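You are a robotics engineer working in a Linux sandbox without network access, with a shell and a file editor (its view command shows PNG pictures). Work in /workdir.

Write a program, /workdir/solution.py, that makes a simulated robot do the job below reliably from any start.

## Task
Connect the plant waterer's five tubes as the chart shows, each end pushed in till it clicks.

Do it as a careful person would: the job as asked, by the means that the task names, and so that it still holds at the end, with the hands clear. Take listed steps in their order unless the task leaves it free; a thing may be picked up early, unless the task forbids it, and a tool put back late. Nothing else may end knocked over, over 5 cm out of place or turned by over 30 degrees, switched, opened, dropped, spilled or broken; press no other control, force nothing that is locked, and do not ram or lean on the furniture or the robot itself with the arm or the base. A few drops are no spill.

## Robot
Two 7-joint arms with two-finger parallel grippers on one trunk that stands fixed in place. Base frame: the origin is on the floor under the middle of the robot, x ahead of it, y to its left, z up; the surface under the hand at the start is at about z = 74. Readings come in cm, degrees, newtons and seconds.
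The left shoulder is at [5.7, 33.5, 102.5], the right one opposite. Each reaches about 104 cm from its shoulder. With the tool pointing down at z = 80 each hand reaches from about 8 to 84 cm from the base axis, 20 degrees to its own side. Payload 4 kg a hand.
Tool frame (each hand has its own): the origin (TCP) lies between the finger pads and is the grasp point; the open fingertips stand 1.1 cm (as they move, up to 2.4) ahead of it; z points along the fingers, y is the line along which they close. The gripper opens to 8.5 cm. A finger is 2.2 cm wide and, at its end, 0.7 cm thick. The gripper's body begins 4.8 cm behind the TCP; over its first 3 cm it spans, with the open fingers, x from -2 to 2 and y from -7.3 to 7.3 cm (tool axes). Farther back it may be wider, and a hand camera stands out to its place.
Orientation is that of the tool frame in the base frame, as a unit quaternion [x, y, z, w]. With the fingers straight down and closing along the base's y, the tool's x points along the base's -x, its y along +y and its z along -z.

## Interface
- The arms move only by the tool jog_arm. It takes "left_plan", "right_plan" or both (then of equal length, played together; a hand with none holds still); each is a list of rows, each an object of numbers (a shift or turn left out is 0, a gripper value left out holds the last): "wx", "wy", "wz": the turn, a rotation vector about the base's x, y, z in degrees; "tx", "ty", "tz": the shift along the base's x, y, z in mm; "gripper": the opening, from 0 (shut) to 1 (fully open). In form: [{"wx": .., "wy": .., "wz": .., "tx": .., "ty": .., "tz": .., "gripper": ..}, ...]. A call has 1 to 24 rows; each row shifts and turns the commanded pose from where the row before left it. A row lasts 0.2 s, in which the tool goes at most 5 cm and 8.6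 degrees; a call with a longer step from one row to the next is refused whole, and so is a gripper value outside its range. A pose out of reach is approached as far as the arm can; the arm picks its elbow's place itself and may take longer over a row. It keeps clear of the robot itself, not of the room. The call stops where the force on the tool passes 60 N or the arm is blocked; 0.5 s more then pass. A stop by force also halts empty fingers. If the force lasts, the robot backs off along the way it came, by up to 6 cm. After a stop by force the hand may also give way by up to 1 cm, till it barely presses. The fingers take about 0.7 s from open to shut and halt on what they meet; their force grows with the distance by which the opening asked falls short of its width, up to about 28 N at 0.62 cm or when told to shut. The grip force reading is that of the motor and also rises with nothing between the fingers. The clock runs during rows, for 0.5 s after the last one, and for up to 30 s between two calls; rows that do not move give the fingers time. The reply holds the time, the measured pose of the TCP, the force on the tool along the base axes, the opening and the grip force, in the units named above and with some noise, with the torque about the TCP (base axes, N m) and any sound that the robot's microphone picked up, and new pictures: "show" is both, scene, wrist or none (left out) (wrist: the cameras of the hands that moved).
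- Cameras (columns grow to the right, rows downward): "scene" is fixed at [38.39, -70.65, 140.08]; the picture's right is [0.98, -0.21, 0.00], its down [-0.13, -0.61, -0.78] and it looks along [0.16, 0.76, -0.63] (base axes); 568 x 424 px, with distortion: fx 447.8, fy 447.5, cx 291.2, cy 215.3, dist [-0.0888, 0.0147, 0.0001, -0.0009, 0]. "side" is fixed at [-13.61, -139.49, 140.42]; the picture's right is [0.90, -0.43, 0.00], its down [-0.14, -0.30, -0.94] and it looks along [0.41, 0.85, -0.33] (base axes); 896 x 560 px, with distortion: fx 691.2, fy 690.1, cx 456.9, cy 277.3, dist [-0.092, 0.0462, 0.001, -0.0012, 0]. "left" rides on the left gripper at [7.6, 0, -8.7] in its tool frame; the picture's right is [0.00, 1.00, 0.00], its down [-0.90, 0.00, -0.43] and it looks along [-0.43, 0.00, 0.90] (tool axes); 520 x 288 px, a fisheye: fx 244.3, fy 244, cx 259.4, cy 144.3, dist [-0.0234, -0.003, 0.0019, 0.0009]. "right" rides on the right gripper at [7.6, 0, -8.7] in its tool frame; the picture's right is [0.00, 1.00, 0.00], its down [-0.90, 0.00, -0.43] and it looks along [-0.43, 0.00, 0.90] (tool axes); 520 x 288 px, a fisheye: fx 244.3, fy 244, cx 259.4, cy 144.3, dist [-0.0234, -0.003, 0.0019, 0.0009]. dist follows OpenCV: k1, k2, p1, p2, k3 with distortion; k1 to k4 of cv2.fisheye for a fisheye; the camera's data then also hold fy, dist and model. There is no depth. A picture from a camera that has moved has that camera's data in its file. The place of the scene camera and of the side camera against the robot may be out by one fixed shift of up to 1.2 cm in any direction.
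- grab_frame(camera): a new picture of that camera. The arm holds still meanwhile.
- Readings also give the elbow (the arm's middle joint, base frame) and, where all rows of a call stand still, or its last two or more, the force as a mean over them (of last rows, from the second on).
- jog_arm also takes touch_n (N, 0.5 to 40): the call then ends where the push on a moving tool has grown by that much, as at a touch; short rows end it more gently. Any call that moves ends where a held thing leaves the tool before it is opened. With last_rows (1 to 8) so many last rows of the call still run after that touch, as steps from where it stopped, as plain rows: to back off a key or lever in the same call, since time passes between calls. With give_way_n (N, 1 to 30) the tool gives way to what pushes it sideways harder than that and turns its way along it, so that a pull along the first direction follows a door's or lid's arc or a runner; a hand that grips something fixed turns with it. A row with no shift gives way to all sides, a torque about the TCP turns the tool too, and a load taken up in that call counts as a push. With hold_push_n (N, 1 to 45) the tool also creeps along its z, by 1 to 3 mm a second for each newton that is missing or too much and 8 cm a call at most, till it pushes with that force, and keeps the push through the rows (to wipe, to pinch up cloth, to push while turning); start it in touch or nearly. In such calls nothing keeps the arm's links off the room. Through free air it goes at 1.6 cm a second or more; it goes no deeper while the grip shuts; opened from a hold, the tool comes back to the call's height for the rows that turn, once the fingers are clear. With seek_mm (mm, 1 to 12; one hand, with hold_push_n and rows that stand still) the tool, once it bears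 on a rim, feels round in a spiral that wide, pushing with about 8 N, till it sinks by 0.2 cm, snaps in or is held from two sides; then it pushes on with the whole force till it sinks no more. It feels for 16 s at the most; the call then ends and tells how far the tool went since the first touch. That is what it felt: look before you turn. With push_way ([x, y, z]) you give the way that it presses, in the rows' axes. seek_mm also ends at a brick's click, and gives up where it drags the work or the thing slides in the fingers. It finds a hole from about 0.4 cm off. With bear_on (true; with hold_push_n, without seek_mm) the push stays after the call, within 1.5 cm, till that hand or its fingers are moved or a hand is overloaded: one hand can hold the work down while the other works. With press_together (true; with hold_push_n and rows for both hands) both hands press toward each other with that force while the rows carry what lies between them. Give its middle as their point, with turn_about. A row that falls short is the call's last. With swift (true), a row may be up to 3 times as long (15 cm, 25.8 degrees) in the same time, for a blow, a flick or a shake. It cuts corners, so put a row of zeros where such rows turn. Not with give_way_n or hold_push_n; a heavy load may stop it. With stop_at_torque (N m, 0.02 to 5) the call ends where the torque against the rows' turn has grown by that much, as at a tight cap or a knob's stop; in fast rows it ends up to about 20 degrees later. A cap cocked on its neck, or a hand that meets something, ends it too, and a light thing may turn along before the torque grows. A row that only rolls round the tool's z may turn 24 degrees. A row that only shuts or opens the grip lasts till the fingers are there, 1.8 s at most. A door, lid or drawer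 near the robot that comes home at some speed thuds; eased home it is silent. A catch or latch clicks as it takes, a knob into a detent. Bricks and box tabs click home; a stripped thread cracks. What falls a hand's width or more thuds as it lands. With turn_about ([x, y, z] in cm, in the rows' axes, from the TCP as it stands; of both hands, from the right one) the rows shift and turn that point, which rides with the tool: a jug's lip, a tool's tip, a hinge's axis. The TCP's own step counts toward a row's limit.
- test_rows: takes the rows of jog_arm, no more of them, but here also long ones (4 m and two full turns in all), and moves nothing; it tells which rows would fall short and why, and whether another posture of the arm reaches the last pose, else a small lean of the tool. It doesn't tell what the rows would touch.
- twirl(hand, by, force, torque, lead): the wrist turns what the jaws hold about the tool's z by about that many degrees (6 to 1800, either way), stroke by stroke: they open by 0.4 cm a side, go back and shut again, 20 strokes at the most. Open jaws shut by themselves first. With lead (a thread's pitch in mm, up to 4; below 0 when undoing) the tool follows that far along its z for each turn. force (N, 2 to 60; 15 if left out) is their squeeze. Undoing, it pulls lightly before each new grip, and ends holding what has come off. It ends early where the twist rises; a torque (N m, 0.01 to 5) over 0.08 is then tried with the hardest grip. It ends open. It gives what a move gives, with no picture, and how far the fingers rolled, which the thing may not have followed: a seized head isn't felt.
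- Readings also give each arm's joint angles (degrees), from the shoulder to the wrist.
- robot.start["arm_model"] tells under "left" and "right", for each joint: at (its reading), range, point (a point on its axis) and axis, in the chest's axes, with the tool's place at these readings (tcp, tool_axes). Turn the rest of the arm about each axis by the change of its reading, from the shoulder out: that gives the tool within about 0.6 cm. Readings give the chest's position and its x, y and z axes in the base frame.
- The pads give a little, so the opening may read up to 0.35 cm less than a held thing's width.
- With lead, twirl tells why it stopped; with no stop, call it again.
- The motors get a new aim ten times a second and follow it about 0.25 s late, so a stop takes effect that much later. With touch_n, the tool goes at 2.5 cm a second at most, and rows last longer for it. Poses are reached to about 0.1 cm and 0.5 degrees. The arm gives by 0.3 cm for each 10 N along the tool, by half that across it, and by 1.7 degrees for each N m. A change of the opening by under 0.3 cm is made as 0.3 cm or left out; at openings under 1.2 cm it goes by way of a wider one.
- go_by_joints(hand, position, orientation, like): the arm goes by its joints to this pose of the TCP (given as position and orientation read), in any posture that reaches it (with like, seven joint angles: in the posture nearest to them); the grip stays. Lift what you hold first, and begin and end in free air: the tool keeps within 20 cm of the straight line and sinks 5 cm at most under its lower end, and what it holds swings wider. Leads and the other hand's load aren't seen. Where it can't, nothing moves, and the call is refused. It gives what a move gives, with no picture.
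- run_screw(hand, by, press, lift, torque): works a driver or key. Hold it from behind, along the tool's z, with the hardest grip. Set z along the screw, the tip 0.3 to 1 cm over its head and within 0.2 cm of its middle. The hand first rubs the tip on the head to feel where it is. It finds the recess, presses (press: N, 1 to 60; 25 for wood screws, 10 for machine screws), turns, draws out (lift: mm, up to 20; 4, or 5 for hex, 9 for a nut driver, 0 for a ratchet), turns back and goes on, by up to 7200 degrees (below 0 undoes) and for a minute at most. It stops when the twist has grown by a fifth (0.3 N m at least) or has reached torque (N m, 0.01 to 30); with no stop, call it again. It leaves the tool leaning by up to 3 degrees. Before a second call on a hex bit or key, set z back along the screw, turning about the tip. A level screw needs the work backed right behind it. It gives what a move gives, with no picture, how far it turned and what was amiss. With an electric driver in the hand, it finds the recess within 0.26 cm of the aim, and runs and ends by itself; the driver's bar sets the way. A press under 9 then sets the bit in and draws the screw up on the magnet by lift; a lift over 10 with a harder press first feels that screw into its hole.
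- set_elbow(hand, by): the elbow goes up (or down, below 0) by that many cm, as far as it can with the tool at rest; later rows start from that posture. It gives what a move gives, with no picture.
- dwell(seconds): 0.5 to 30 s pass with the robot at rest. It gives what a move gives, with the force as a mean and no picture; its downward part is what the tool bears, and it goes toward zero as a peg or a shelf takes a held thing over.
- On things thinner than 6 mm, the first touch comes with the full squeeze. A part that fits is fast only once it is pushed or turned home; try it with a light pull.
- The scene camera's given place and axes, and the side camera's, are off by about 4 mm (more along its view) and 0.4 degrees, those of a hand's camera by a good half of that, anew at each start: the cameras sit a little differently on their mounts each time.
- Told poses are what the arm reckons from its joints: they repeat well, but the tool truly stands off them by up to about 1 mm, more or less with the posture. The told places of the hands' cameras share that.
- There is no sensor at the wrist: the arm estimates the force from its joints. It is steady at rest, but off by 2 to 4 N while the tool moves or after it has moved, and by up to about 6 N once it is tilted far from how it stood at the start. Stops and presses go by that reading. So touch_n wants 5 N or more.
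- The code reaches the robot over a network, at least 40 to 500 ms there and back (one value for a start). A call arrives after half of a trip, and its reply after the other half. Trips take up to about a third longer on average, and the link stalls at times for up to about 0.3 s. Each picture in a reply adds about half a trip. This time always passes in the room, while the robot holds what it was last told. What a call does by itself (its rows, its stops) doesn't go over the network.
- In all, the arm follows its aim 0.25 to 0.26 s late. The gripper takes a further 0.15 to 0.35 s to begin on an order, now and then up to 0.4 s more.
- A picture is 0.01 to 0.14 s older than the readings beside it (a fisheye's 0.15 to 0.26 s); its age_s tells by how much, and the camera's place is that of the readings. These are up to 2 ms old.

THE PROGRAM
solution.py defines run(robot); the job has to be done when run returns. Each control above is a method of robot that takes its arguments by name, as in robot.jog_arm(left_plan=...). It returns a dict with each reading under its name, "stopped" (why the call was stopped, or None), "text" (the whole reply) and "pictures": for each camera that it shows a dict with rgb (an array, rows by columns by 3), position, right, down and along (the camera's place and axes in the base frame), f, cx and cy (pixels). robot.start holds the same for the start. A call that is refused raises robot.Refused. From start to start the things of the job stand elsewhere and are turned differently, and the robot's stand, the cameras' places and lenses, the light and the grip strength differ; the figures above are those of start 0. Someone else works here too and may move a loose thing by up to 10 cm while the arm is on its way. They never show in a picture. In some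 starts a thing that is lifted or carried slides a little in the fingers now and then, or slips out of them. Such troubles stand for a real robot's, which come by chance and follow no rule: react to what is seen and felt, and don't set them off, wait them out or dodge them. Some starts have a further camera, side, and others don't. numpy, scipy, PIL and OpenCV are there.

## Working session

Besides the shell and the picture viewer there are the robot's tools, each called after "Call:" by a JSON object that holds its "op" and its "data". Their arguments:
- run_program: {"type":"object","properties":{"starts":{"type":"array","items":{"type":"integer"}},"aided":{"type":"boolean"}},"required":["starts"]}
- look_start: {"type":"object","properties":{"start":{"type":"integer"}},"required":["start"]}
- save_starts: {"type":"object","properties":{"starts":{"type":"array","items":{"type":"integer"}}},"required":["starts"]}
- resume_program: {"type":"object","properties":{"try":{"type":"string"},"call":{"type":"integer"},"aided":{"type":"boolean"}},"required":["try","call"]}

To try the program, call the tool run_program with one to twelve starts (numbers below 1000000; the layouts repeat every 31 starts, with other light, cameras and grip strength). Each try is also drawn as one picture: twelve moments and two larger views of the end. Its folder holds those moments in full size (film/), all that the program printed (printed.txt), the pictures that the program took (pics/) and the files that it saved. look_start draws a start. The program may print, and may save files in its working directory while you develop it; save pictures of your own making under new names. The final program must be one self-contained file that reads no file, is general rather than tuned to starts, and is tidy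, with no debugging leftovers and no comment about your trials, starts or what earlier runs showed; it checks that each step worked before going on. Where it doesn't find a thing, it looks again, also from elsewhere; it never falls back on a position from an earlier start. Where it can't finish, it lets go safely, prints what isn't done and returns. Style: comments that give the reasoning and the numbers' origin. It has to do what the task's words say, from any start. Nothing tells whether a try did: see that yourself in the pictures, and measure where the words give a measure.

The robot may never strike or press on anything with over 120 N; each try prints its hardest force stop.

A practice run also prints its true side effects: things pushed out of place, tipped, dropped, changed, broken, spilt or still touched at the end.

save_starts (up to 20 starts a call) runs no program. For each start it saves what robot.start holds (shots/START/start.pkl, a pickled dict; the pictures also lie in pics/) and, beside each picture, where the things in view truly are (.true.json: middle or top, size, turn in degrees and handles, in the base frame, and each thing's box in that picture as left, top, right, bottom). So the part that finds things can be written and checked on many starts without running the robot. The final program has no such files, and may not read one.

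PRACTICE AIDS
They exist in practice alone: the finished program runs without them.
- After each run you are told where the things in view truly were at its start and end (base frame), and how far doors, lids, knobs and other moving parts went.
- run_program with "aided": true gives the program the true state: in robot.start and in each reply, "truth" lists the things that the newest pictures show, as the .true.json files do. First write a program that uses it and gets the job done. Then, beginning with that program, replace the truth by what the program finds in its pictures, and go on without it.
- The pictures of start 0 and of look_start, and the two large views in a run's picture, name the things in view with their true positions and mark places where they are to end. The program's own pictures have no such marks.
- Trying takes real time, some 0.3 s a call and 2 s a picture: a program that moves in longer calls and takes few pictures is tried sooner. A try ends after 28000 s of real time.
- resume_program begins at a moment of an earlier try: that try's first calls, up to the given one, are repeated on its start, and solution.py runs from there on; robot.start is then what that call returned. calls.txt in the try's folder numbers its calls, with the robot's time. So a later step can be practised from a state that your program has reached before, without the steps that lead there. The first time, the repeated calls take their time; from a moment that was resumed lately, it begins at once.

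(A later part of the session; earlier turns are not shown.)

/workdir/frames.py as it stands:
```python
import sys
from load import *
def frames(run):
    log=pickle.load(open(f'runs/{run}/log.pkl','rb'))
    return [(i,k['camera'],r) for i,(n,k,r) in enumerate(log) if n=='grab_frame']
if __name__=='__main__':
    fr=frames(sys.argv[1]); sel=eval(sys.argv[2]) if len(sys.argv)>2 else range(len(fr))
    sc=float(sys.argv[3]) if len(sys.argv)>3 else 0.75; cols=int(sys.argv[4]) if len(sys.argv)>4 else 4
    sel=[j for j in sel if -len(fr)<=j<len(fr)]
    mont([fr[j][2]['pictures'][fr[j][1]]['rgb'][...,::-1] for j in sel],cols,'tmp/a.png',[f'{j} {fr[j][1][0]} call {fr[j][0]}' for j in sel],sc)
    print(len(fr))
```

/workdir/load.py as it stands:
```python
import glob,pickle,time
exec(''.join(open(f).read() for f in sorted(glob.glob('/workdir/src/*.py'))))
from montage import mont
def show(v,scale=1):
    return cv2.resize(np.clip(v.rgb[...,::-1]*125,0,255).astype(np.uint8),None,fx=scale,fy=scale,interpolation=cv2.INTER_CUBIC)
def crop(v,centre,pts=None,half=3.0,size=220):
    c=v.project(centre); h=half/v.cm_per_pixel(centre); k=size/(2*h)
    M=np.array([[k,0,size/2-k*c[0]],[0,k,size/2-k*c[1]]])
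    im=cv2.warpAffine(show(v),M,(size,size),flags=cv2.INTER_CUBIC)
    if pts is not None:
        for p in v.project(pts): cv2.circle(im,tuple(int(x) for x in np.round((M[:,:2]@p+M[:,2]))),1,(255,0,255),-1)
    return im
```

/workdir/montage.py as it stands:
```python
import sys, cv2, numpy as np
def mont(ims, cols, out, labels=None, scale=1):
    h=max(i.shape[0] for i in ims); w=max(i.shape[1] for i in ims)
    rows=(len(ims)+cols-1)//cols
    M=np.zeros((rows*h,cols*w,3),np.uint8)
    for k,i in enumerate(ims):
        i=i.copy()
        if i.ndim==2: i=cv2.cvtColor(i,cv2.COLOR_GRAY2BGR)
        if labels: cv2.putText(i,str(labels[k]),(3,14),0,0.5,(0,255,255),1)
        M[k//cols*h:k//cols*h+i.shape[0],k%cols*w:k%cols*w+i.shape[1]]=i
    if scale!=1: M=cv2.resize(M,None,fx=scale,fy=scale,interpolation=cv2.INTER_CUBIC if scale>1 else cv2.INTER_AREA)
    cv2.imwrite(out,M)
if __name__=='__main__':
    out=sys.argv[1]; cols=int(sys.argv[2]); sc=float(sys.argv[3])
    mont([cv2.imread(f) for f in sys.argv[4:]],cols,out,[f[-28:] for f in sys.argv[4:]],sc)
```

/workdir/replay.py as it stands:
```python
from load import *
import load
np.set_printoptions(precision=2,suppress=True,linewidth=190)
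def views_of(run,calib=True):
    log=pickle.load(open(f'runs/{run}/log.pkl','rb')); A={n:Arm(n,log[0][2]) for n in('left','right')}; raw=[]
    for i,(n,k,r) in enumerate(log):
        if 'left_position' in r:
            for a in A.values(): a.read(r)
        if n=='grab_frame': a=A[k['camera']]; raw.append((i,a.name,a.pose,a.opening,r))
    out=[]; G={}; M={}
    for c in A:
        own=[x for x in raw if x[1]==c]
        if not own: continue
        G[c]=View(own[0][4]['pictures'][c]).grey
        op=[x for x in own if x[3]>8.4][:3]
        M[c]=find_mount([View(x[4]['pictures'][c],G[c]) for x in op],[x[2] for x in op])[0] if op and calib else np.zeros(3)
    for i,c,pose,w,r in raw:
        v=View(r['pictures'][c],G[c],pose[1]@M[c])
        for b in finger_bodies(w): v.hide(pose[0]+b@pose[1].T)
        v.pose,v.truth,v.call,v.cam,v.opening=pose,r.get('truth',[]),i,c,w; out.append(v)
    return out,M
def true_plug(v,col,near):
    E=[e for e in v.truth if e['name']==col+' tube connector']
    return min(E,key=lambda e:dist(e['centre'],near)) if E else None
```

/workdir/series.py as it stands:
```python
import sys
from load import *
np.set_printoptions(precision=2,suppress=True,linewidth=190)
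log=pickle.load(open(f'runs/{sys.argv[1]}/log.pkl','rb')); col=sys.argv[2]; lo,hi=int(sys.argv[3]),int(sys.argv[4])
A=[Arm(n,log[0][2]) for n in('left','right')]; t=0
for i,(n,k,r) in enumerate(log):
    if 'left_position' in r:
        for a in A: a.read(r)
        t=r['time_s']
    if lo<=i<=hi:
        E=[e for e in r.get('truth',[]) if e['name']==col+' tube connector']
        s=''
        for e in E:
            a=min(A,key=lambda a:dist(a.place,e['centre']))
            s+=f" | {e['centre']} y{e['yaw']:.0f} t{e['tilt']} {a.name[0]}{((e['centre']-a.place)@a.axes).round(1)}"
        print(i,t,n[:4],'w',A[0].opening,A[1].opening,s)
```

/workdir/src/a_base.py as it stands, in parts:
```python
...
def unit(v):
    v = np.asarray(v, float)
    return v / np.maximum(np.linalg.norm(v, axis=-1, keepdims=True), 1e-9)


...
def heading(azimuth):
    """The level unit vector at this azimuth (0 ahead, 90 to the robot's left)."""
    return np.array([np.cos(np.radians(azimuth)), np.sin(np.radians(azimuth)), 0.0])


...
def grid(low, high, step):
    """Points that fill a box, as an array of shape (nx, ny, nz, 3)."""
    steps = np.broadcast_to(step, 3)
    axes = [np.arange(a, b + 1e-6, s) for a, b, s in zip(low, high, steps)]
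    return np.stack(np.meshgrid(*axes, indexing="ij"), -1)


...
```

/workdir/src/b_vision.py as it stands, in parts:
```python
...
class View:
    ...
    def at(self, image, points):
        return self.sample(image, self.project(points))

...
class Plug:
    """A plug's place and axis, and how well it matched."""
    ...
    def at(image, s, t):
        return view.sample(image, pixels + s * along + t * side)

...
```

View /workdir/tmp/a.png

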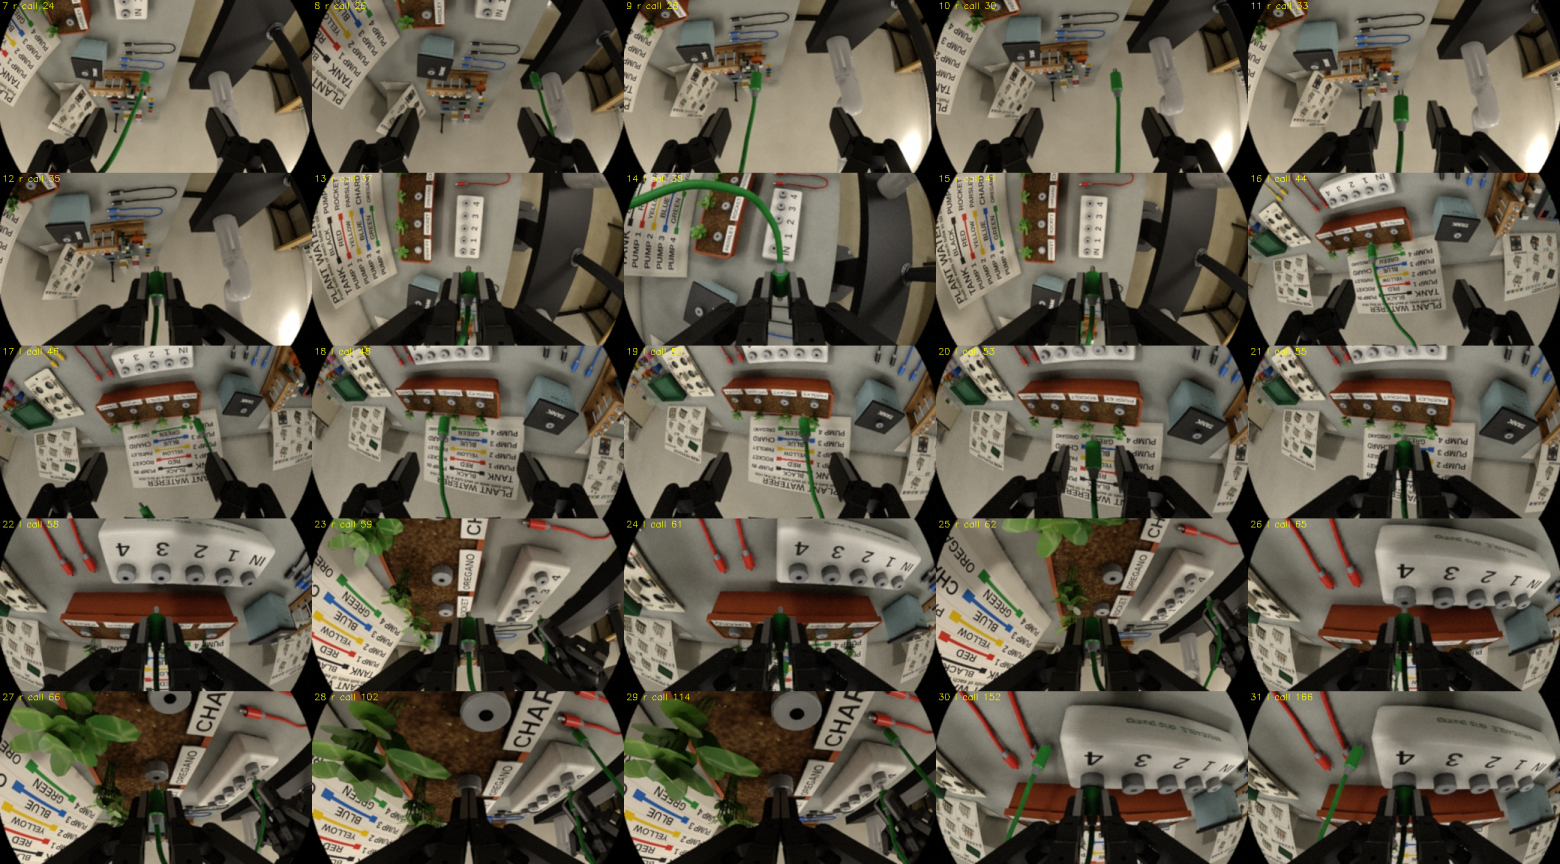

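```bash
cd /workdir && python3 series.py 008_start2 green 22 36; echo; python3 series.py 008_start0 red 22 46; grep -v '^ *$' runs/008_start6/printed.txt | cut -c1-200 | head -100
```

```text
22 40.2 jog_ w 1.39 8.52  | [39.7, -1.0, 98.8] y79 t19 r[-0.8 -1.7 10.8] | [42.6, 8.0, 116.0] y9 t60 l[ 0. -0.  2.]
23 43.4 dwel w 1.39 8.52  | [39.7, -1.0, 98.8] y79 t19 r[-0.8 -1.6 10.8] | [42.6, 8.0, 116.0] y9 t60 l[-0. -0.  2.]
24 43.4 grab w 1.39 8.52  | [39.7, -1.0, 98.8] y79 t19 r[-0.8 -1.6 10.8] | [42.6, 8.0, 116.0] y9 t60 l[-0. -0.  2.]
25 45.2 jog_ w 1.39 8.52  | [39.7, -1.0, 98.8] y79 t19 r[-0.9 10.4 10.8] | [42.6, 8.0, 116.0] y10 t60 l[ 0. -0.  2.]
26 45.2 grab w 1.39 8.52  | [39.7, -1.0, 98.8] y79 t19 r[-0.9 10.4 10.8] | [42.6, 8.0, 116.0] y10 t60 l[ 0. -0.  2.]
27 47.1 jog_ w 1.39 8.52  | [39.7, -1.0, 98.8] y79 t19 r[ 0.1 -3.   8. ] | [42.6, 8.0, 116.0] y10 t60 l[-0. -0.  2.]
28 47.1 grab w 1.39 8.52  | [39.7, -1.0, 98.8] y79 t19 r[ 0.1 -3.   8. ] | [42.6, 8.0, 116.0] y10 t60 l[-0. -0.  2.]
29 48.6 jog_ w 1.39 8.52  | [39.7, -1.0, 98.8] y79 t19 r[0.1 2.9 7.9] | [42.6, 8.0, 116.0] y10 t60 l[ 0. -0.  2.]
30 48.6 grab w 1.39 8.52  | [39.7, -1.0, 98.8] y79 t19 r[0.1 2.9 7.9] | [42.6, 8.0, 116.0] y10 t60 l[ 0. -0.  2.]
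31 50.5 jog_ w 1.39 3.96  | [39.7, -1.0, 98.8] y79 t19 r[ 0.1 -0.   6.8] | [42.6, 8.0, 116.0] y10 t60 l[-0. -0.  2.]
32 52.2 jog_ w 1.39 3.96  | [39.8, 0.2, 98.5] y75 t19 r[-0.3 -0.3  2.8] | [42.6, 8.0, 116.0] y10 t60 l[ 0. -0.  2.]
33 52.2 grab w 1.39 3.96  | [39.8, 0.3, 98.6] y75 t20 r[-0.5 -0.3  2.8] | [42.6, 8.0, 116.0] y10 t60 l[ 0. -0.  2.]
34 54.1 jog_ w 1.39 1.36  | [39.5, 0.6, 98.8] y74 t22 r[-0.8 -0.   3. ] | [42.6, 8.0, 116.0] y10 t60 l[-0. -0.  2.]
35 54.1 grab w 1.39 1.36  | [39.5, 0.6, 98.8] y74 t22 r[-0.8 -0.   3. ] | [42.6, 8.0, 116.0] y10 t60 l[-0. -0.  2.]
36 57.3 jog_ w 1.39 1.36  | [44.6, -7.4, 111.1] y74 t33 r[-0.8 -0.   2.9] | [42.8, 6.9, 101.2] y10 t60 l[-0. -0.  2.]

22 33.6 jog_ w 8.52 1.4  | [51.1, -1.2, 98.8] y-126 t21 l[-2.  -1.9 11.5] | [45.8, -8.2, 115.9] y167 t62 r[-0.2 -0.   2.1]
23 36.7 dwel w 8.52 1.4  | [51.2, -1.1, 98.8] y-125 t20 l[-2.  -2.  11.6] | [45.8, -8.2, 115.9] y167 t62 r[-0.2 -0.   2.1]
24 36.7 grab w 8.52 1.4  | [51.2, -1.1, 98.8] y-125 t20 l[-2.  -2.  11.6] | [45.8, -8.2, 115.9] y167 t62 r[-0.2 -0.   2.1]
25 38.3 jog_ w 8.52 1.4  | [51.2, -1.1, 98.8] y-125 t20 l[-2.   9.9 11.6] | [45.8, -8.2, 115.9] y167 t62 r[-0.2 -0.   2.1]
26 38.3 grab w 8.52 1.4  | [51.2, -1.1, 98.8] y-125 t20 l[-2.   9.9 11.6] | [45.8, -8.2, 115.9] y167 t62 r[-0.2 -0.   2.1]
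27 40.0 jog_ w 8.52 1.4  | [51.2, -1.1, 98.8] y-125 t20 l[ 0.2 -2.9  8. ] | [45.8, -8.2, 115.9] y167 t62 r[-0.2 -0.   2.1]
28 40.0 grab w 8.52 1.4  | [51.2, -1.1, 98.8] y-125 t20 l[ 0.2 -2.9  8. ] | [45.9, -8.2, 115.9] y167 t62 r[-0.2  0.1  2.1]
29 41.4 jog_ w 8.52 1.4  | [51.2, -1.1, 98.8] y-125 t20 l[0.1 2.9 8.1] | [45.8, -8.2, 115.9] y167 t62 r[-0.2 -0.   2.1]
30 41.4 grab w 8.52 1.4  | [51.2, -1.1, 98.8] y-125 t20 l[0.1 2.9 8.1] | [45.8, -8.2, 115.9] y167 t62 r[-0.2 -0.   2.1]
31 43.2 jog_ w 4.04 1.4  | [51.2, -1.1, 98.8] y-125 t20 l[ 0.2 -0.   6.9] | [45.8, -8.2, 115.9] y167 t62 r[-0.2 -0.   2.1]
32 44.8 jog_ w 4.04 1.4  | [51.1, -1.6, 98.7] y-130 t19 l[ 0.  -0.   2.4] | [45.8, -8.2, 115.9] y167 t62 r[-0.2 -0.   2.1]
33 44.8 grab w 4.04 1.4  | [51.1, -1.7, 98.8] y-130 t19 l[-0.1 -0.   2.5] | [45.8, -8.2, 115.9] y167 t62 r[-0.2 -0.   2.1]
34 46.4 jog_ w 1.36 1.4  | [51.1, -1.9, 98.9] y-130 t21 l[-0.3  0.   2.6] | [45.8, -8.2, 115.9] y167 t62 r[-0.2 -0.   2.1]
35 46.4 grab w 1.36 1.4  | [51.1, -1.9, 98.9] y-130 t21 l[-0.3  0.   2.6] | [45.8, -8.2, 115.9] y167 t62 r[-0.2 -0.   2.1]
36 49.5 jog_ w 1.36 1.4  | [47.9, 7.8, 111.4] y-134 t37 l[-0.3 -0.   2.6] | [46.0, -7.0, 101.1] y167 t62 r[-0.2 -0.   2. ]
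37 49.5 grab w 1.36 1.4  | [47.9, 7.8, 111.4] y-134 t37 l[-0.3 -0.   2.6] | [46.0, -7.0, 101.1] y167 t62 r[-0.2 -0.   2. ]
38 49.5 grab w 1.36 1.4  | [47.9, 7.8, 111.4] y-134 t37 l[-0.3 -0.   2.6] | [46.0, -7.0, 101.1] y167 t62 r[-0.2 -0.   2. ]
39 51.4 jog_ w 1.36 8.52  | [47.9, 7.8, 111.4] y-134 t37 l[-0.3 -0.   2.6] | [46.5, -4.2, 97.2] y-117 t7 r[ 0.3 -0.   6.9]
40 52.8 jog_ w 1.36 8.52  | [47.9, 7.8, 111.4] y-134 t37 l[-0.3 -0.   2.6] | [45.7, -0.5, 98.0] y-113 t13 l[-9.4 -1.5 15.6]
41 52.8 grab w 1.36 8.52  | [47.9, 7.8, 111.4] y-134 t37 l[-0.3 -0.   2.6] | [45.7, -0.4, 98.0] y-113 t14 l[-9.3 -1.5 15.6]
42 56.8 jog_ w 1.36 8.52  | [47.9, 7.8, 111.4] y-134 t37 l[-0.3 -0.   2.6] | [40.5, 9.0, 96.0] y130 t8 r[ 4.6  4.  10.4]
43 59.9 dwel w 1.36 8.52  | [47.9, 7.8, 111.4] y-134 t37 l[-0.3 -0.   2.6] | [41.8, 8.6, 96.4] y130 t12 r[ 3.3  3.4 10.8]
44 59.9 grab w 1.36 8.52  | [47.9, 7.8, 111.4] y-134 t37 l[-0.3 -0.   2.6] | [41.8, 8.6, 96.4] y130 t12 r[ 3.3  3.4 10.8]
45 61.6 jog_ w 1.36 8.52  | [47.9, 7.8, 111.4] y-134 t37 l[-0.3 -0.   2.6] | [40.0, 5.9, 97.6] y-117 t23 r[ 4.4 13.2  8.6]
46 61.6 grab w 1.36 8.52  | [47.9, 7.8, 111.4] y-134 t37 l[-0.3 -0.   2.6] | [40.6, 5.6, 97.5] y-120 t21 r[ 4.  12.8  9. ]
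mount [ 0.05 -0.06  0.16] 0.9568965517241379
mount [ 0.23 -0.2  -0.49] 0.9741379310344828
pump 0.7914716005325317 [45.4 -7.1 79. ] -6.0
trough 0.8159348964691162 [57.3 -9.8 81.2] -3.0
tank 0.6818418502807617 [59.2 17.3 84.6] 9.0
COLOUR black
lying [(array([43.25, 19.  , 74.7 ]), -10.000000000000004, 0.9948116540908813), (array([42.8 , 14.65, 74.7 ]), -10.000000000000004, 0.9869211912155151)]
near [43.63 19.25 73.83] [ 0.99 -0.12  0.03] 1.0 [[43.3, 19.2, 74.7], [42.8, 14.9, 74.7]]
picked left [43.66 19.28 76.66] F [0.62 0.65 0.72] w 1.39 q [ -0.  42. -29. 114.  37.  33. 132.]
viewed left [ 42.41   9.07 117.72] F [-0.2  1.8  0.7] w 1.39 q [-17.   7. -36.  84. -23.  76.  65.]
viewed right [ 37.66  -7.31 107.12] F [-1.  -0.2  0.5] w 8.53 q [ 69.  -4.  10. 116.  36.  48. 113.]
hanging [44.  0. 99.] [48.    0.25 98.5 ] [-0.1   0.31 -0.95] 1.0 [[42.5, 7.9, 116.2], [48.0, 0.2, 98.7]]
refined [48.03  0.16 98.73] [ 0.05  0.31 -0.95] 0.921875
close   [48.1   0.24 98.67] [ 0.03  0.31 -0.95] 0.890625 [[42.5, 7.9, 116.2], [48.0, 0.2, 98.7]]
between [48.14  0.33 98.65] [ 0.02  0.31 -0.95] 0.8125
took left [ 42.41   9.08 117.72] F [-0.09  2.36 -0.05] w 1.39 q [-17.   7. -36.  84. -23.  76.  65.]
took right [ 47.08  -0.47 100.18] F [-0.9  -0.33  0.51] w 1.39 q [ 59.  11.  18. 121.  39.   9. 104.]
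held [0.15 0.   1.95] [ 0.57 -0.    0.82] seen [0.11 0.07 2.  ] [0.58 0.01 0.81] 0.4375 [array([ -5.69,  13.41, -11.64]), array([ 0.21, -0.06,  1.82])]
swap left [ 42.51   7.84 102.95] F [0.2 1.7 0.3] w 1.36 q [-14.  13. -36. 106. -24.  50.  73.]
swap right [ 36.04  -1.36 114.03] F [-0.7  0.6  0.3] w 1.39 q [ 37.  20. -12.  66.   2.  97. 141.]
viewed left [ 38.62   8.04 107.11] F [-0.3  1.9  1.9] w 8.47 q [  2.   8. -11. 104. -36.  67. -84.]
viewed right [ 36.04  -1.35 114.07] F [0.2 0.2 1.7] w 1.39 q [ 37.  20. -12.  66.   2.  97. 141.]
hanging [44.  0. 99.] [37.  -4.  97.5] [-0.48 -0.45 -0.75] 0.6755459308624268 [[40.3, 4.4, 98.5], [35.8, -1.4, 112.3]]
refined [37.16 -4.39 97.7 ] [-0.42 -0.59 -0.68] 0.40625
close   [37.08 -3.96 97.54] [-0.43 -0.43 -0.8 ] 0.34375 [[40.3, 2.1, 95.4], [35.8, -1.4, 112.3]]
between [37.16 -3.93 97.61] [-0.47 -0.42 -0.77] 0.25
took left [37.6  -2.33 98.45] F [-0.22  2.9  -0.19] w 0.0 q [ -0.  36. -18. 112. -66.  64. -68.]
took right [ 36.06  -1.36 114.06] F [-1.37 -0.48 -1.18] w 1.39 q [ 37.  20. -12.  66.   2.  97. 141.]
held [0.1  0.   1.93] [ 0.57 -0.    0.82] seen [ 0.11 -0.    1.94] [ 0.57 -0.    0.82] 0.0625 [array([2.05, 1.73, 1.57]), array([-9.98, -7.76, -5.99])]
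over right [ 45.23   0.63 101.75] F [ 0.8 -1.3 -0.5] w 1.39 q [56. 20. -4. 99. 42. 54. 91.]
over left [ 59.37  18.29 101.76] F [-0.9  0.4 -0.6] w 0.0 q [ -5.  37.  -3.  70. -33.  80. -74.]
port [46.2  0.5 79.6] [46.36  0.15 79.47] 0.7361111111111112
port [59.2 17.3 85.2] [59.49 17.57 85.09] 0.9166666666666666
hover right [45.35  0.16 83.58] F [-2.   0.3 -1.8] w 1.39 q [ 65.  37.  10. 113.  64.  28.  58.]
hover left [59.58 18.58 89.1 ] F [-0.8  1.2  1.1] w 0.0 q [ -6.  45.  -4.  80. -36.  65. -64.]
left 0 [-0.09 -0.    0.21] [ 0.64  0.49 -0.26] 0.0
left 1 [-0.06 -0.02  0.1 ] [ 0.6  -0.21 -0.46] 0.0
left 2 [-0.07 -0.   -0.01] [ 0.93 -0.01 -0.5 ] 0.0
left 3 [-0.07 -0.   -0.11] [ 2.24  0.29 -0.99] 0.0
left 4 [-0.06 -0.01 -0.21] [1.25 0.22 0.46] 0.0
left 5 [-0.08 -0.01 -0.31] [ 1.65  0.16 -0.08] 0.0
left 6 [-0.09 -0.02 -0.45] [ 1.39  0.92 -0.08] 0.0
left 7 [-0.06 -0.01 -0.53] [ 1.43  0.28 -0.22] 0.0
left 8 [-0.08  0.01 -0.63] [ 1.62  0.25 -0.23] 0.0
left 9 [-0.07  0.01 -0.73] [ 1.73  0.25 -0.57] 0.0
left 10 [-0.07 -0.01 -0.83] [ 1.44  0.08 -1.11] 0.0
left 11 [-0.07 -0.02 -0.94] [ 1.17  0.24 -0.57] 0.0
left 12 [-0.06 -0.   -1.01] [ 0.88  0.44 -0.12] 0.0
left 13 [-0.05 -0.01 -1.02] [0.29 0.5  1.86] 0.0
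left 14 [-0.04 -0.01 -1.03] [-0.47  0.53  4.35] 0.0
left 15 [-0.04  0.   -1.03] [-0.96  0.82  6.32] 0.0
left 16 [-0.04  0.   -1.03] [-1.42  1.01  7.92] 0.0
left 17 [-0.04  0.   -1.03] [-1.86  1.2   9.54] 0.0
left 18 [-0.04  0.   -1.03] [-2.35  1.39 11.19] 0.0
left 19 [-0.03 -0.   -1.03] [-2.8   1.6  12.82] 0.0
left 20 [-0.03 -0.   -1.03] [-3.26  1.77 14.48] 0.0
left 21 [-0.03 -0.   -1.03] [-3.75  1.95 16.09] 0.0
left 22 [-0.03 -0.   -1.03] [-4.22  2.16 17.69] 0.0
left 23 [-0.03 -0.01 -1.04] [-4.69  2.32 19.32] 0.0
left 24 [-0.02 -0.01 -1.04] [-5.15  2.51 20.98] 0.0
left 25 [-0.02 -0.01 -1.04] [-5.62  2.71 22.62] 0.0
left 26 [-0.01 -0.02 -1.04] [-6.06  2.9  24.21] 0.0
left 27 [-0.01 -0.02 -1.04] [-6.52  3.09 25.84] 0.0
left 28 [-0.01 -0.02 -1.03] [-6.98  3.28 27.43] 0.0
left 29 [-0.   -0.02 -1.04] [-7.44  3.47 29.04] 0.0
left 30 [-0.   -0.02 -1.04] [-7.95  3.67 30.7 ] 0.0
left 31 [-0.   -0.02 -1.04] [-8.44  3.85 32.37] 0.0
left 32 [ 0.01 -0.03 -1.03] [-8.92  4.04 33.98] 0.0
left 33 [ 0.01 -0.02 -1.03] [-9.35  4.25 35.65] 0.0
left up 0 [ 0.02 -0.02 -1.04] [-8.27  3.8  32.51] 0.0
left up 1 [ 0.02 -0.03 -1.03] [-7.28  3.41 29.29] 0.0
left up 2 [ 0.02 -0.02 -1.04] [-6.33  3.02 26.02] 0.0
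left up 3 [ 0.02 -0.02 -1.04] [-5.36  2.64 22.75] 0.0
left up 4 [ 0.03 -0.02 -1.04] [-2.82  1.49 19.15] 0.0
left up 5 [ 0.03 -0.02 -1.03] [-1.86  1.1  15.89] 0.0
left up 6 [ 0.02 -0.02 -1.03] [-0.95  0.71 12.61] 0.0
left up 7 [ 0.03 -0.01 -1.03] [-0.05  0.33  9.37] 0.0
left up 8 [ 0.01 -0.01 -1.03] [ 0.85 -0.05  6.09] 0.0
left up 9 [-0.01 -0.01 -1.02] [ 1.74 -0.42  2.9 ] 0.0
left up 10 [-0.04  0.03 -0.9 ] [ 1.22  0.27 -0.76] 0.0
left up 11 [-0.02  0.03 -0.71] [ 1.16 -0.13 -0.89] 0.0
right 0 [-0.02 -0.09  0.21] [-0.02 -0.34  0.93] 1.39
right 1 [ 0.01 -0.06  0.11] [ 0.63 -0.57 -0.79] 1.39
right 2 [ 0.01 -0.   -0.01] [0.79 0.05 2.1 ] 1.39
right 3 [ 0.   -0.   -0.04] [ 2.33 -0.11  1.15] 1.39
right 4 [ 0.02 -0.   -0.16] [ 2.12 -0.39  3.65] 1.39
right 5 [ 0.02 -0.   -0.16] [ 1.97 -0.75  4.04] 1.39
right 6 [ 0.02  0.01 -0.19] [ 2.65 -0.62  4.96] 1.39
right 7 [ 0.01  0.01 -0.23] [ 2.32 -0.06  6.94] 1.39
right 8 [ 0.03  0.01 -0.27] [ 0.98 -1.12  8.04] 1.39
right 9 [ 0.02  0.   -0.32] [1.37 0.53 7.82] 1.39
right 10 [ 0.01  0.01 -0.35] [ 1.23 -0.28  9.68] 1.39
right 11 [-0.01  0.01 -0.41] [ 1.56  0.59 10.75] 1.39
right 12 [-0.01  0.02 -0.45] [ 0.18 -0.86 13.32] 1.39
right 13 [ 0.02  0.02 -0.48] [ 1.51 -0.09 13.26] 1.39
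right 14 [ 0.02  0.03 -0.52] [ 0.05 -0.52 15.62] 1.39
right 15 [ 0.04  0.02 -0.54] [ 0.91 -0.54 16.74] 1.39
   [134 160.9] jog_arm stopped: None | ['heard: snap']
right 16 [ 0.05  0.02 -0.96] [-0.1   0.23 12.42] 1.39
right 17 [ 0.04  0.01 -0.96] [-1.01  0.38 13.95] 1.39
```

View /workdir/runs/008_start0/film.png

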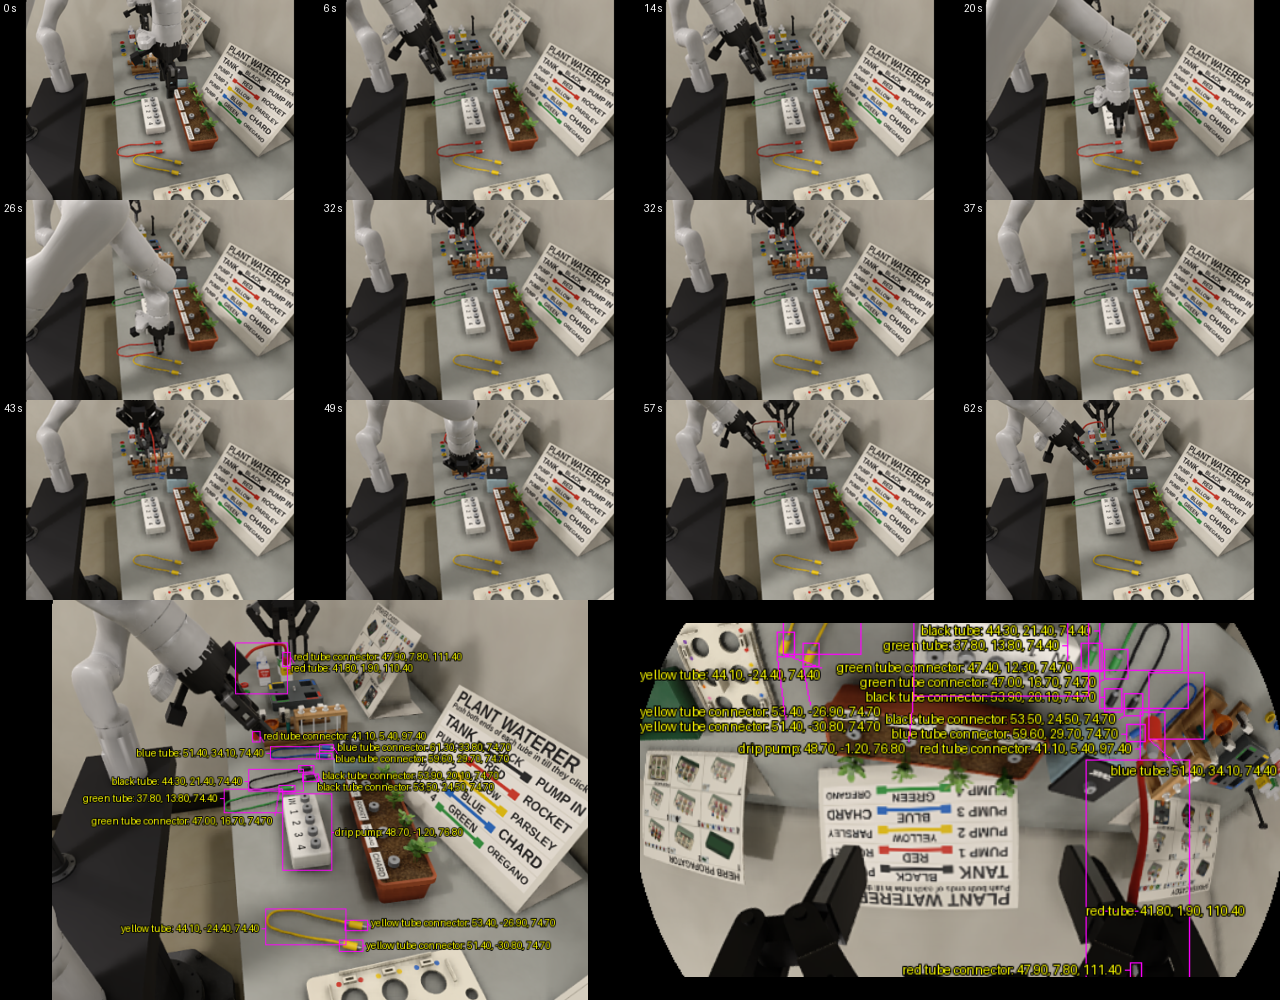

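```bash
cd /workdir && ls runs/008_start2/film runs/008_start6/film && python3 -c "
from load import *
import glob
a=[cv2.imread(sorted(glob.glob(f'runs/008_start{s}/film/*.png'))[k]) for s in (2,6) for k in (5,-3,-2,-1)]
print([x.shape for x in a])
mont([cv2.resize(x,(568,424)) for x in a],4,'tmp/b.png',['']*8,0.7)
"; python3 frames.py 008_start6 'range(7,22)' 0.6 5
```

```text
runs/008_start2/film:
00_0s.png
01_27s.png
02_39s.png
03_57s.png
04_76s.png
05_95s.png
06_106s.png
07_125s.png
08_149s.png
09_176s.png
10_197s.png
11_224s.png

runs/008_start6/film:
00_0s.png
01_19s.png
02_33s.png
03_51s.png
04_70s.png
05_81s.png
06_99s.png
07_111s.png
08_132s.png
09_156s.png
10_174s.png
11_203s.png
[(400, 640, 3), (400, 640, 3), (400, 640, 3), (400, 640, 3), (400, 640, 3), (400, 640, 3), (400, 640, 3), (400, 640, 3)]
36
```

View /workdir/tmp/b.png

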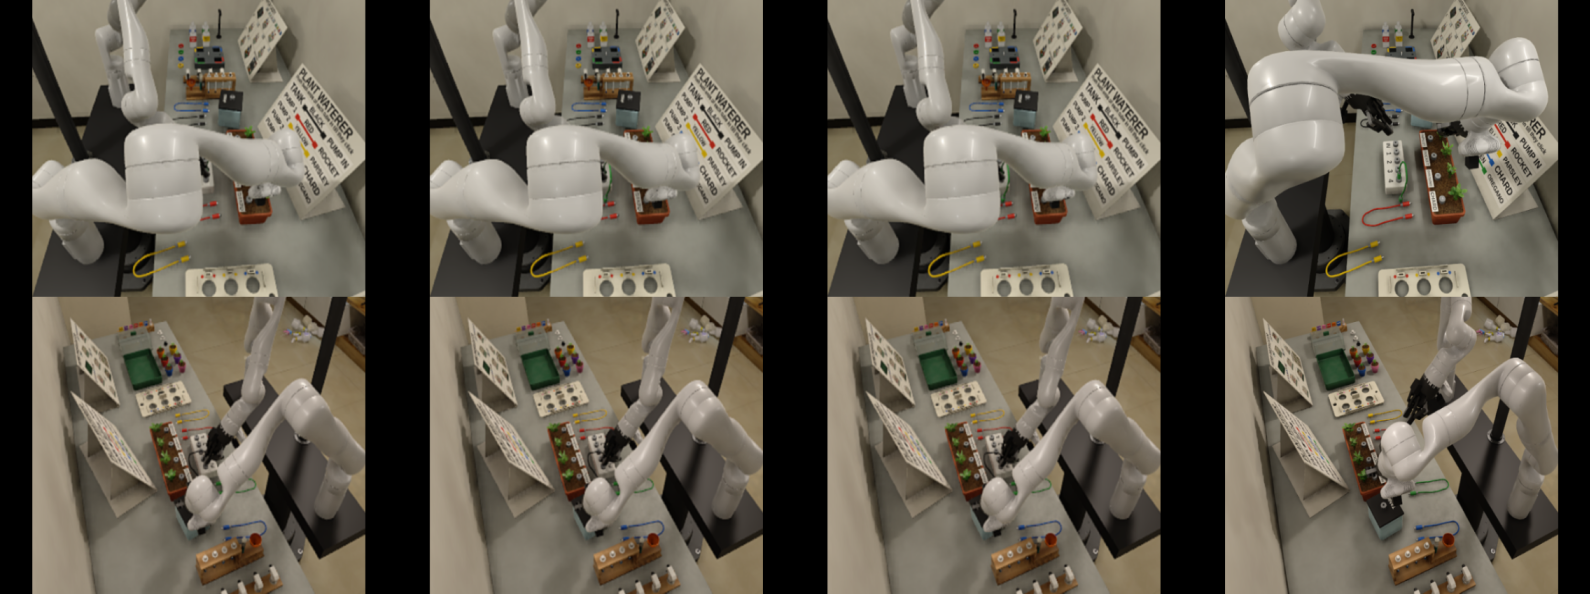

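View /workdir/tmp/a.png

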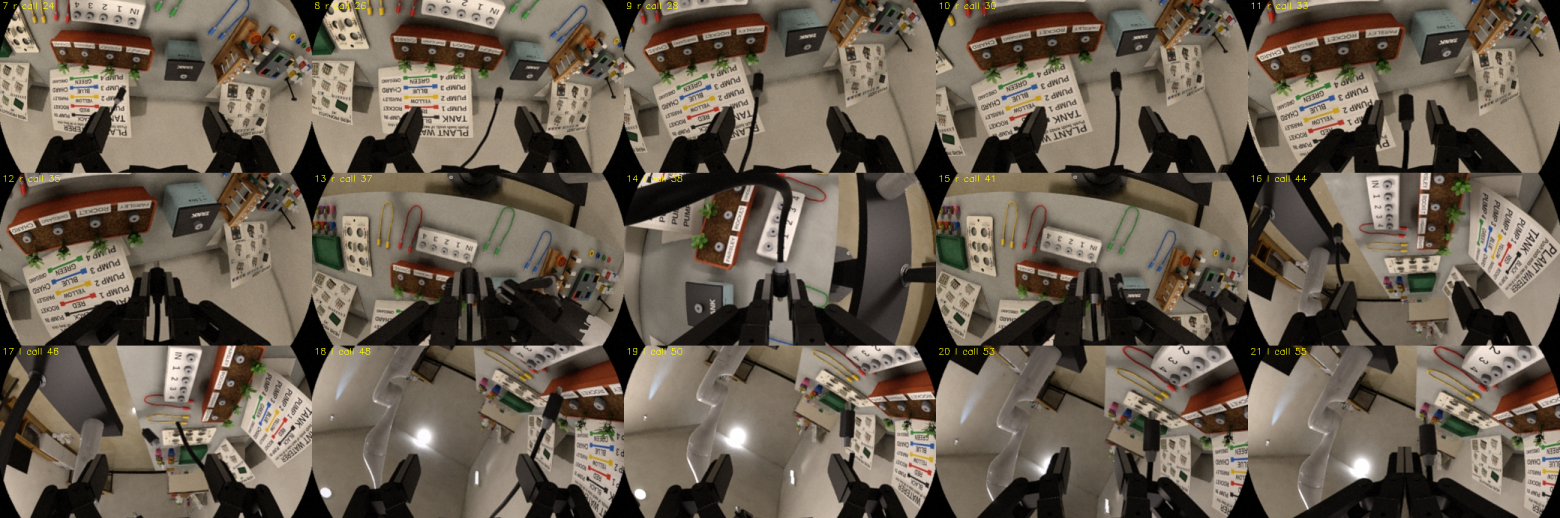

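```bash
cd /workdir && cat > t13.py <<'EOF'
from replay import *
for run,col in(('008_start2','green'),('008_start6','black'),('008_start0','red')):
    log=pickle.load(open(f'runs/{run}/log.pkl','rb'))
    print(run,[t for t in log[0][2]['truth'] if t['name'].startswith(col)])
    for i in (24,30,37,41,44,50):
        if i<len(log): print(i,[ {k:v for k,v in t.items() if k not in('name','box')} for t in log[i][2]['truth'] if t['name']==col+' tube'])
V,M=views_of('008_start2')
v=V[4]
g=grid([25,0,74.3],[55,32,74.3],0.04)[:,:,0]
im=v.at(v.rgb,g); cv2.imwrite('tmp/a.png',np.clip(im[...,::-1]*125,0,255).astype(np.uint8))
EOF
python3 t13.py
```

```text
008_start2 [{'name': 'green tube', 'centre': [35.5, 8.1, 74.4], 'corners': [[29.4, 8.8, 74.2], [29.9, 5.5, 74.2], [43.2, 6.7, 74.7], [42.7, 11.1, 74.7]], 'top_z': 74.7}, {'name': 'green tube connector', 'centre': [44.7, 11.3, 74.7], 'size': [1.4, 1.4, 4.2], 'yaw': -84.0, 'tilt': 90, 'foot_top_z': [74.0, 75.4]}, {'name': 'green tube connector', 'centre': [45.1, 6.9, 74.7], 'size': [1.4, 1.4, 4.2], 'yaw': -84.0, 'tilt': 90, 'foot_top_z': [74.0, 75.4]}]
24 [{'centre': [42.9, -2.7, 111.8], 'corners': [[42.9, 6.3, 116.9], [43.3, -7.4, 111.8], [45.0, -7.2, 114.1], [42.9, 6.3, 116.9]], 'top_z': 117.8}]
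30 [{'centre': [43.0, -2.7, 111.8], 'corners': [[42.9, 6.3, 116.9], [43.3, -7.4, 111.8], [45.0, -7.2, 114.1], [42.9, 6.3, 116.9]], 'top_z': 117.8}]
37 [{'centre': [46.5, 1.4, 111.4], 'corners': [[43.0, 5.2, 102.2], [44.5, -6.3, 112.7], [44.5, -6.3, 112.7], [49.9, 5.0, 112.7]], 'top_z': 116.5}]
41 [{'centre': [45.1, 2.2, 110.9], 'corners': [[44.5, -6.3, 112.7], [44.5, -6.3, 112.7], [45.4, 7.3, 112.3], [45.3, 7.3, 112.9]], 'top_z': 116.1}]
44 [{'centre': [45.1, 2.1, 110.9], 'corners': [[44.5, -6.3, 112.7], [44.5, -6.3, 112.7], [45.4, 7.3, 112.2], [45.3, 7.3, 112.9]], 'top_z': 116.1}]
50 [{'centre': [45.1, 2.1, 110.9], 'corners': [[44.5, -6.3, 112.7], [44.5, -6.3, 112.7], [45.4, 7.3, 112.2], [45.3, 7.3, 112.9]], 'top_z': 116.1}]
008_start6 [{'name': 'black tube', 'centre': [33.7, 18.1, 74.4], 'corners': [[27.6, 16.8, 74.2], [40.8, 15.1, 74.7], [41.4, 19.5, 74.7], [27.9, 20.2, 74.2]], 'top_z': 74.7}, {'name': 'black tube connector', 'centre': [43.3, 19.2, 74.7], 'size': [1.4, 1.4, 4.2], 'yaw': -97.0, 'tilt': 90, 'foot_top_z': [74.0, 75.4]}, {'name': 'black tube connector', 'centre': [42.8, 14.9, 74.7], 'size': [1.4, 1.4, 4.2], 'yaw': -97.0, 'tilt': 90, 'foot_top_z': [74.0, 75.4]}]
24 [{'centre': [45.6, -2.3, 112.0], 'corners': [[42.8, 6.2, 117.1], [45.5, -7.2, 114.1], [46.8, -7.2, 111.9], [42.8, 6.2, 117.1]], 'top_z': 118.0}]
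30 [{'centre': [45.6, -2.3, 112.0], 'corners': [[42.8, 6.2, 117.1], [45.5, -7.2, 114.1], [46.9, -7.2, 111.9], [42.8, 6.2, 117.1]], 'top_z': 118.0}]
37 [{'centre': [43.4, 2.2, 111.7], 'corners': [[36.9, -1.2, 113.8], [36.9, -1.2, 113.8], [47.7, 2.8, 114.3], [46.4, 5.4, 113.7]], 'top_z': 116.2}]
41 [{'centre': [44.0, 3.4, 112.8], 'corners': [[37.0, -1.3, 113.8], [37.0, -1.3, 113.8], [48.6, 4.1, 116.3], [47.8, 6.4, 114.0]], 'top_z': 116.9}]
44 [{'centre': [44.3, 3.3, 110.8], 'corners': [[37.0, -1.2, 113.8], [37.0, -1.2, 113.8], [49.0, 3.9, 113.4], [48.5, 5.5, 111.1]], 'top_z': 116.3}]
50 [{'centre': [44.0, 1.6, 108.6], 'corners': [[37.0, -1.2, 113.8], [37.0, -1.2, 113.8], [48.8, 1.7, 110.4], [48.3, 3.0, 107.8]], 'top_z': 115.8}]
008_start0 [{'name': 'red tube', 'centre': [38.6, -17.4, 74.4], 'corners': [[32.3, -18.2, 74.2], [45.8, -20.4, 74.7], [46.3, -16.0, 74.7], [32.9, -15.5, 74.2]], 'top_z': 74.7}, {'name': 'red tube connector', 'centre': [48.2, -16.2, 74.7], 'size': [1.4, 1.4, 4.2], 'yaw': -96.0, 'tilt': 90, 'foot_top_z': [74.0, 75.4]}, {'name': 'red tube connector', 'centre': [47.8, -20.6, 74.7], 'size': [1.4, 1.4, 4.2], 'yaw': -96.0, 'tilt': 90, 'foot_top_z': [74.0, 75.4]}]
24 [{'centre': [49.0, 2.0, 111.7], 'corners': [[46.1, -6.4, 116.8], [46.1, -6.4, 116.8], [50.3, 6.5, 111.7], [48.7, 7.0, 113.9]], 'top_z': 117.6}]
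30 [{'centre': [49.0, 2.0, 111.7], 'corners': [[46.1, -6.4, 116.8], [46.1, -6.4, 116.8], [50.1, 6.8, 112.1], [48.7, 7.0, 113.9]], 'top_z': 117.6}]
37 [{'centre': [44.5, -0.7, 111.3], 'corners': [[40.5, -3.3, 112.6], [46.4, -5.3, 102.0], [47.8, 6.6, 113.0], [47.8, 6.6, 113.0]], 'top_z': 116.5}]
41 [{'centre': [45.7, -1.7, 111.1], 'corners': [[44.5, -6.6, 112.4], [44.6, -6.7, 113.1], [47.9, 6.6, 113.0], [47.9, 6.6, 113.0]], 'top_z': 116.3}]
44 [{'centre': [40.9, 8.3, 110.0], 'corners': [[36.8, 10.4, 112.5], [47.2, 5.3, 114.8], [47.8, 6.7, 113.0], [36.8, 10.8, 111.3]], 'top_z': 115.4}]
```

View /workdir/tmp/a.png

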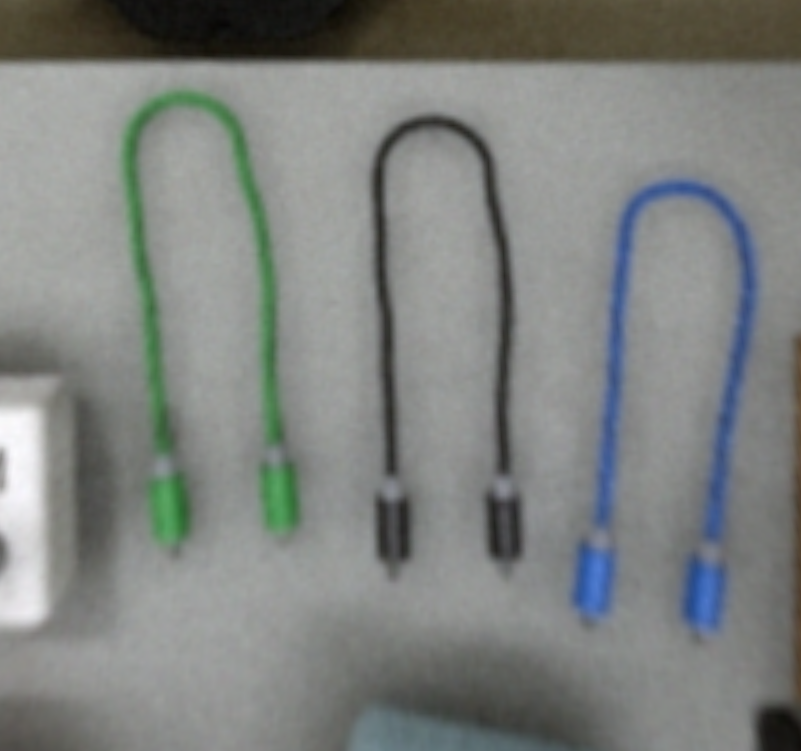

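```bash
cd /workdir && cat > rod.py <<'EOF'
from load import *
np.set_printoptions(precision=1,suppress=True,linewidth=190)
N=22; L=31.3; h=L/N
s=np.arange(N+1)*h
def rest(R=2.2):
    th=np.clip((np.r_[0,s[:-1]+h/2,L]-(L-np.pi*R)/2)/R,0,np.pi); return np.diff(th)   # N+1 joints
def hang(place,axis,toward,par,iters=400):
    "toward: direction in which the U bends"
    kb,kt,wt=par
    t=-unit(axis); n=unit(toward-toward@t*t); F0=np.column_stack([t,n,np.cross(t,n)])
    R0=Rotation.from_rotvec(np.outer(rest(),[0,0,1])).as_matrix(); w=np.zeros((N+1,3)); K=np.array([kt,kb,kb])/h*np.ones((N+1,1))
    for it in range(iters):
        Rw=Rotation.from_rotvec(w).as_matrix(); F=F0; p=place+1.95*t; P=[];Fs=[]
        for i in range(N+1):
            F=F@R0[i]@Rw[i]; P.append(p); Fs.append(F); p=p+F[:,0]*(h if i<N else 1.95)
        P=np.array(P); C=np.r_[(P[1:]+P[:-1])/2,[p]]; W=np.r_[np.full(N,wt/N),1.0]
        SW=np.cumsum(W[::-1])[::-1]; SC=np.cumsum((C*W[:,None])[::-1],0)[::-1]
        Mo=np.cross(SC-P*SW[:,None],-Z); new=np.einsum('ij,ijk->ik',Mo,np.array(Fs))/K
        d=new-w; w+=0.12*d
        if abs(d).max()<2e-4: break
    return P,Plug(p,F[:,0]),F
if __name__=='__main__':
    # holder plug, axis (tip), toward, hanging plug, axis, farthest corner
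    def ax(az,down): return np.cos(np.radians(down))*heading(az)-np.sin(np.radians(down))*Z
    D=[(np.array([42.6,8,116.]),ax(100,30),heading(190),np.array([39.7,-1,98.8]),[-0.13,0.29,-0.95],15.3),
       (np.array([42.5,7.9,116.2]),ax(100,30),heading(10),np.array([48,.2,98.7]),[0.03,0.31,-0.95],15.5),
       (np.array([45.8,-8.2,115.9]),ax(-103,28),heading(-13),np.array([51.2,-1.1,98.8]),[0,-0.34,-0.94],15.3),
       (np.array([44.6,-7.4,111.1]),ax(-90,57),-Z,np.array([45.1,.7,97.8]),[-0.03,-0.25,-0.97],14.7)]
    def res(x,pr=False):
        r=[]
        for A,a,tw,B,b,far in D:
            P,pl,F=hang(A,a,tw,np.exp(x)); f=((P-A)@unit(-a*[1,1,0])).max()
            r+=[*(pl.place-B),*(5*(pl.axis-b)),f-far]
            if pr: print(pl.place,B,pl.axis*10,np.array(b)*10,f,far,P[:,2].max())
        return np.array(r)
    f=least_squares(res,np.log([120,80,1.0]),diff_step=1e-2,max_nfev=25); print(np.exp(f.x),f.cost); res(f.x,True)
EOF
time python3 rod.py
```

```text
[70.3 97.1  0.7] 1.7469319762345483
[40.1 -0.7 98.9] [39.7 -1.  98.8] [-1.1  3.1 -9.5] [-1.3  2.9 -9.5] 16.013601061613976 15.3 117.42122105439982
[47.8  0.6 99.1] [48.   0.2 98.7] [ 0.   3.3 -9.5] [ 0.3  3.1 -9.5] 16.01360106161398 15.5 117.62122105439983
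[51.5 -1.1 98.4] [51.2 -1.1 98.8] [-0.1 -3.3 -9.4] [ 0.  -3.4 -9.4] 16.023428916845532 15.3 117.1696375757669
[44.6  1.  97.2] [45.1  0.7 97.8] [-0.  -2.9 -9.6] [-0.3 -2.5 -9.7] 15.486627083243457 14.7 114.94578251792589
real	0m2.224s
user	0m2.277s
sys	0m0.060s
```

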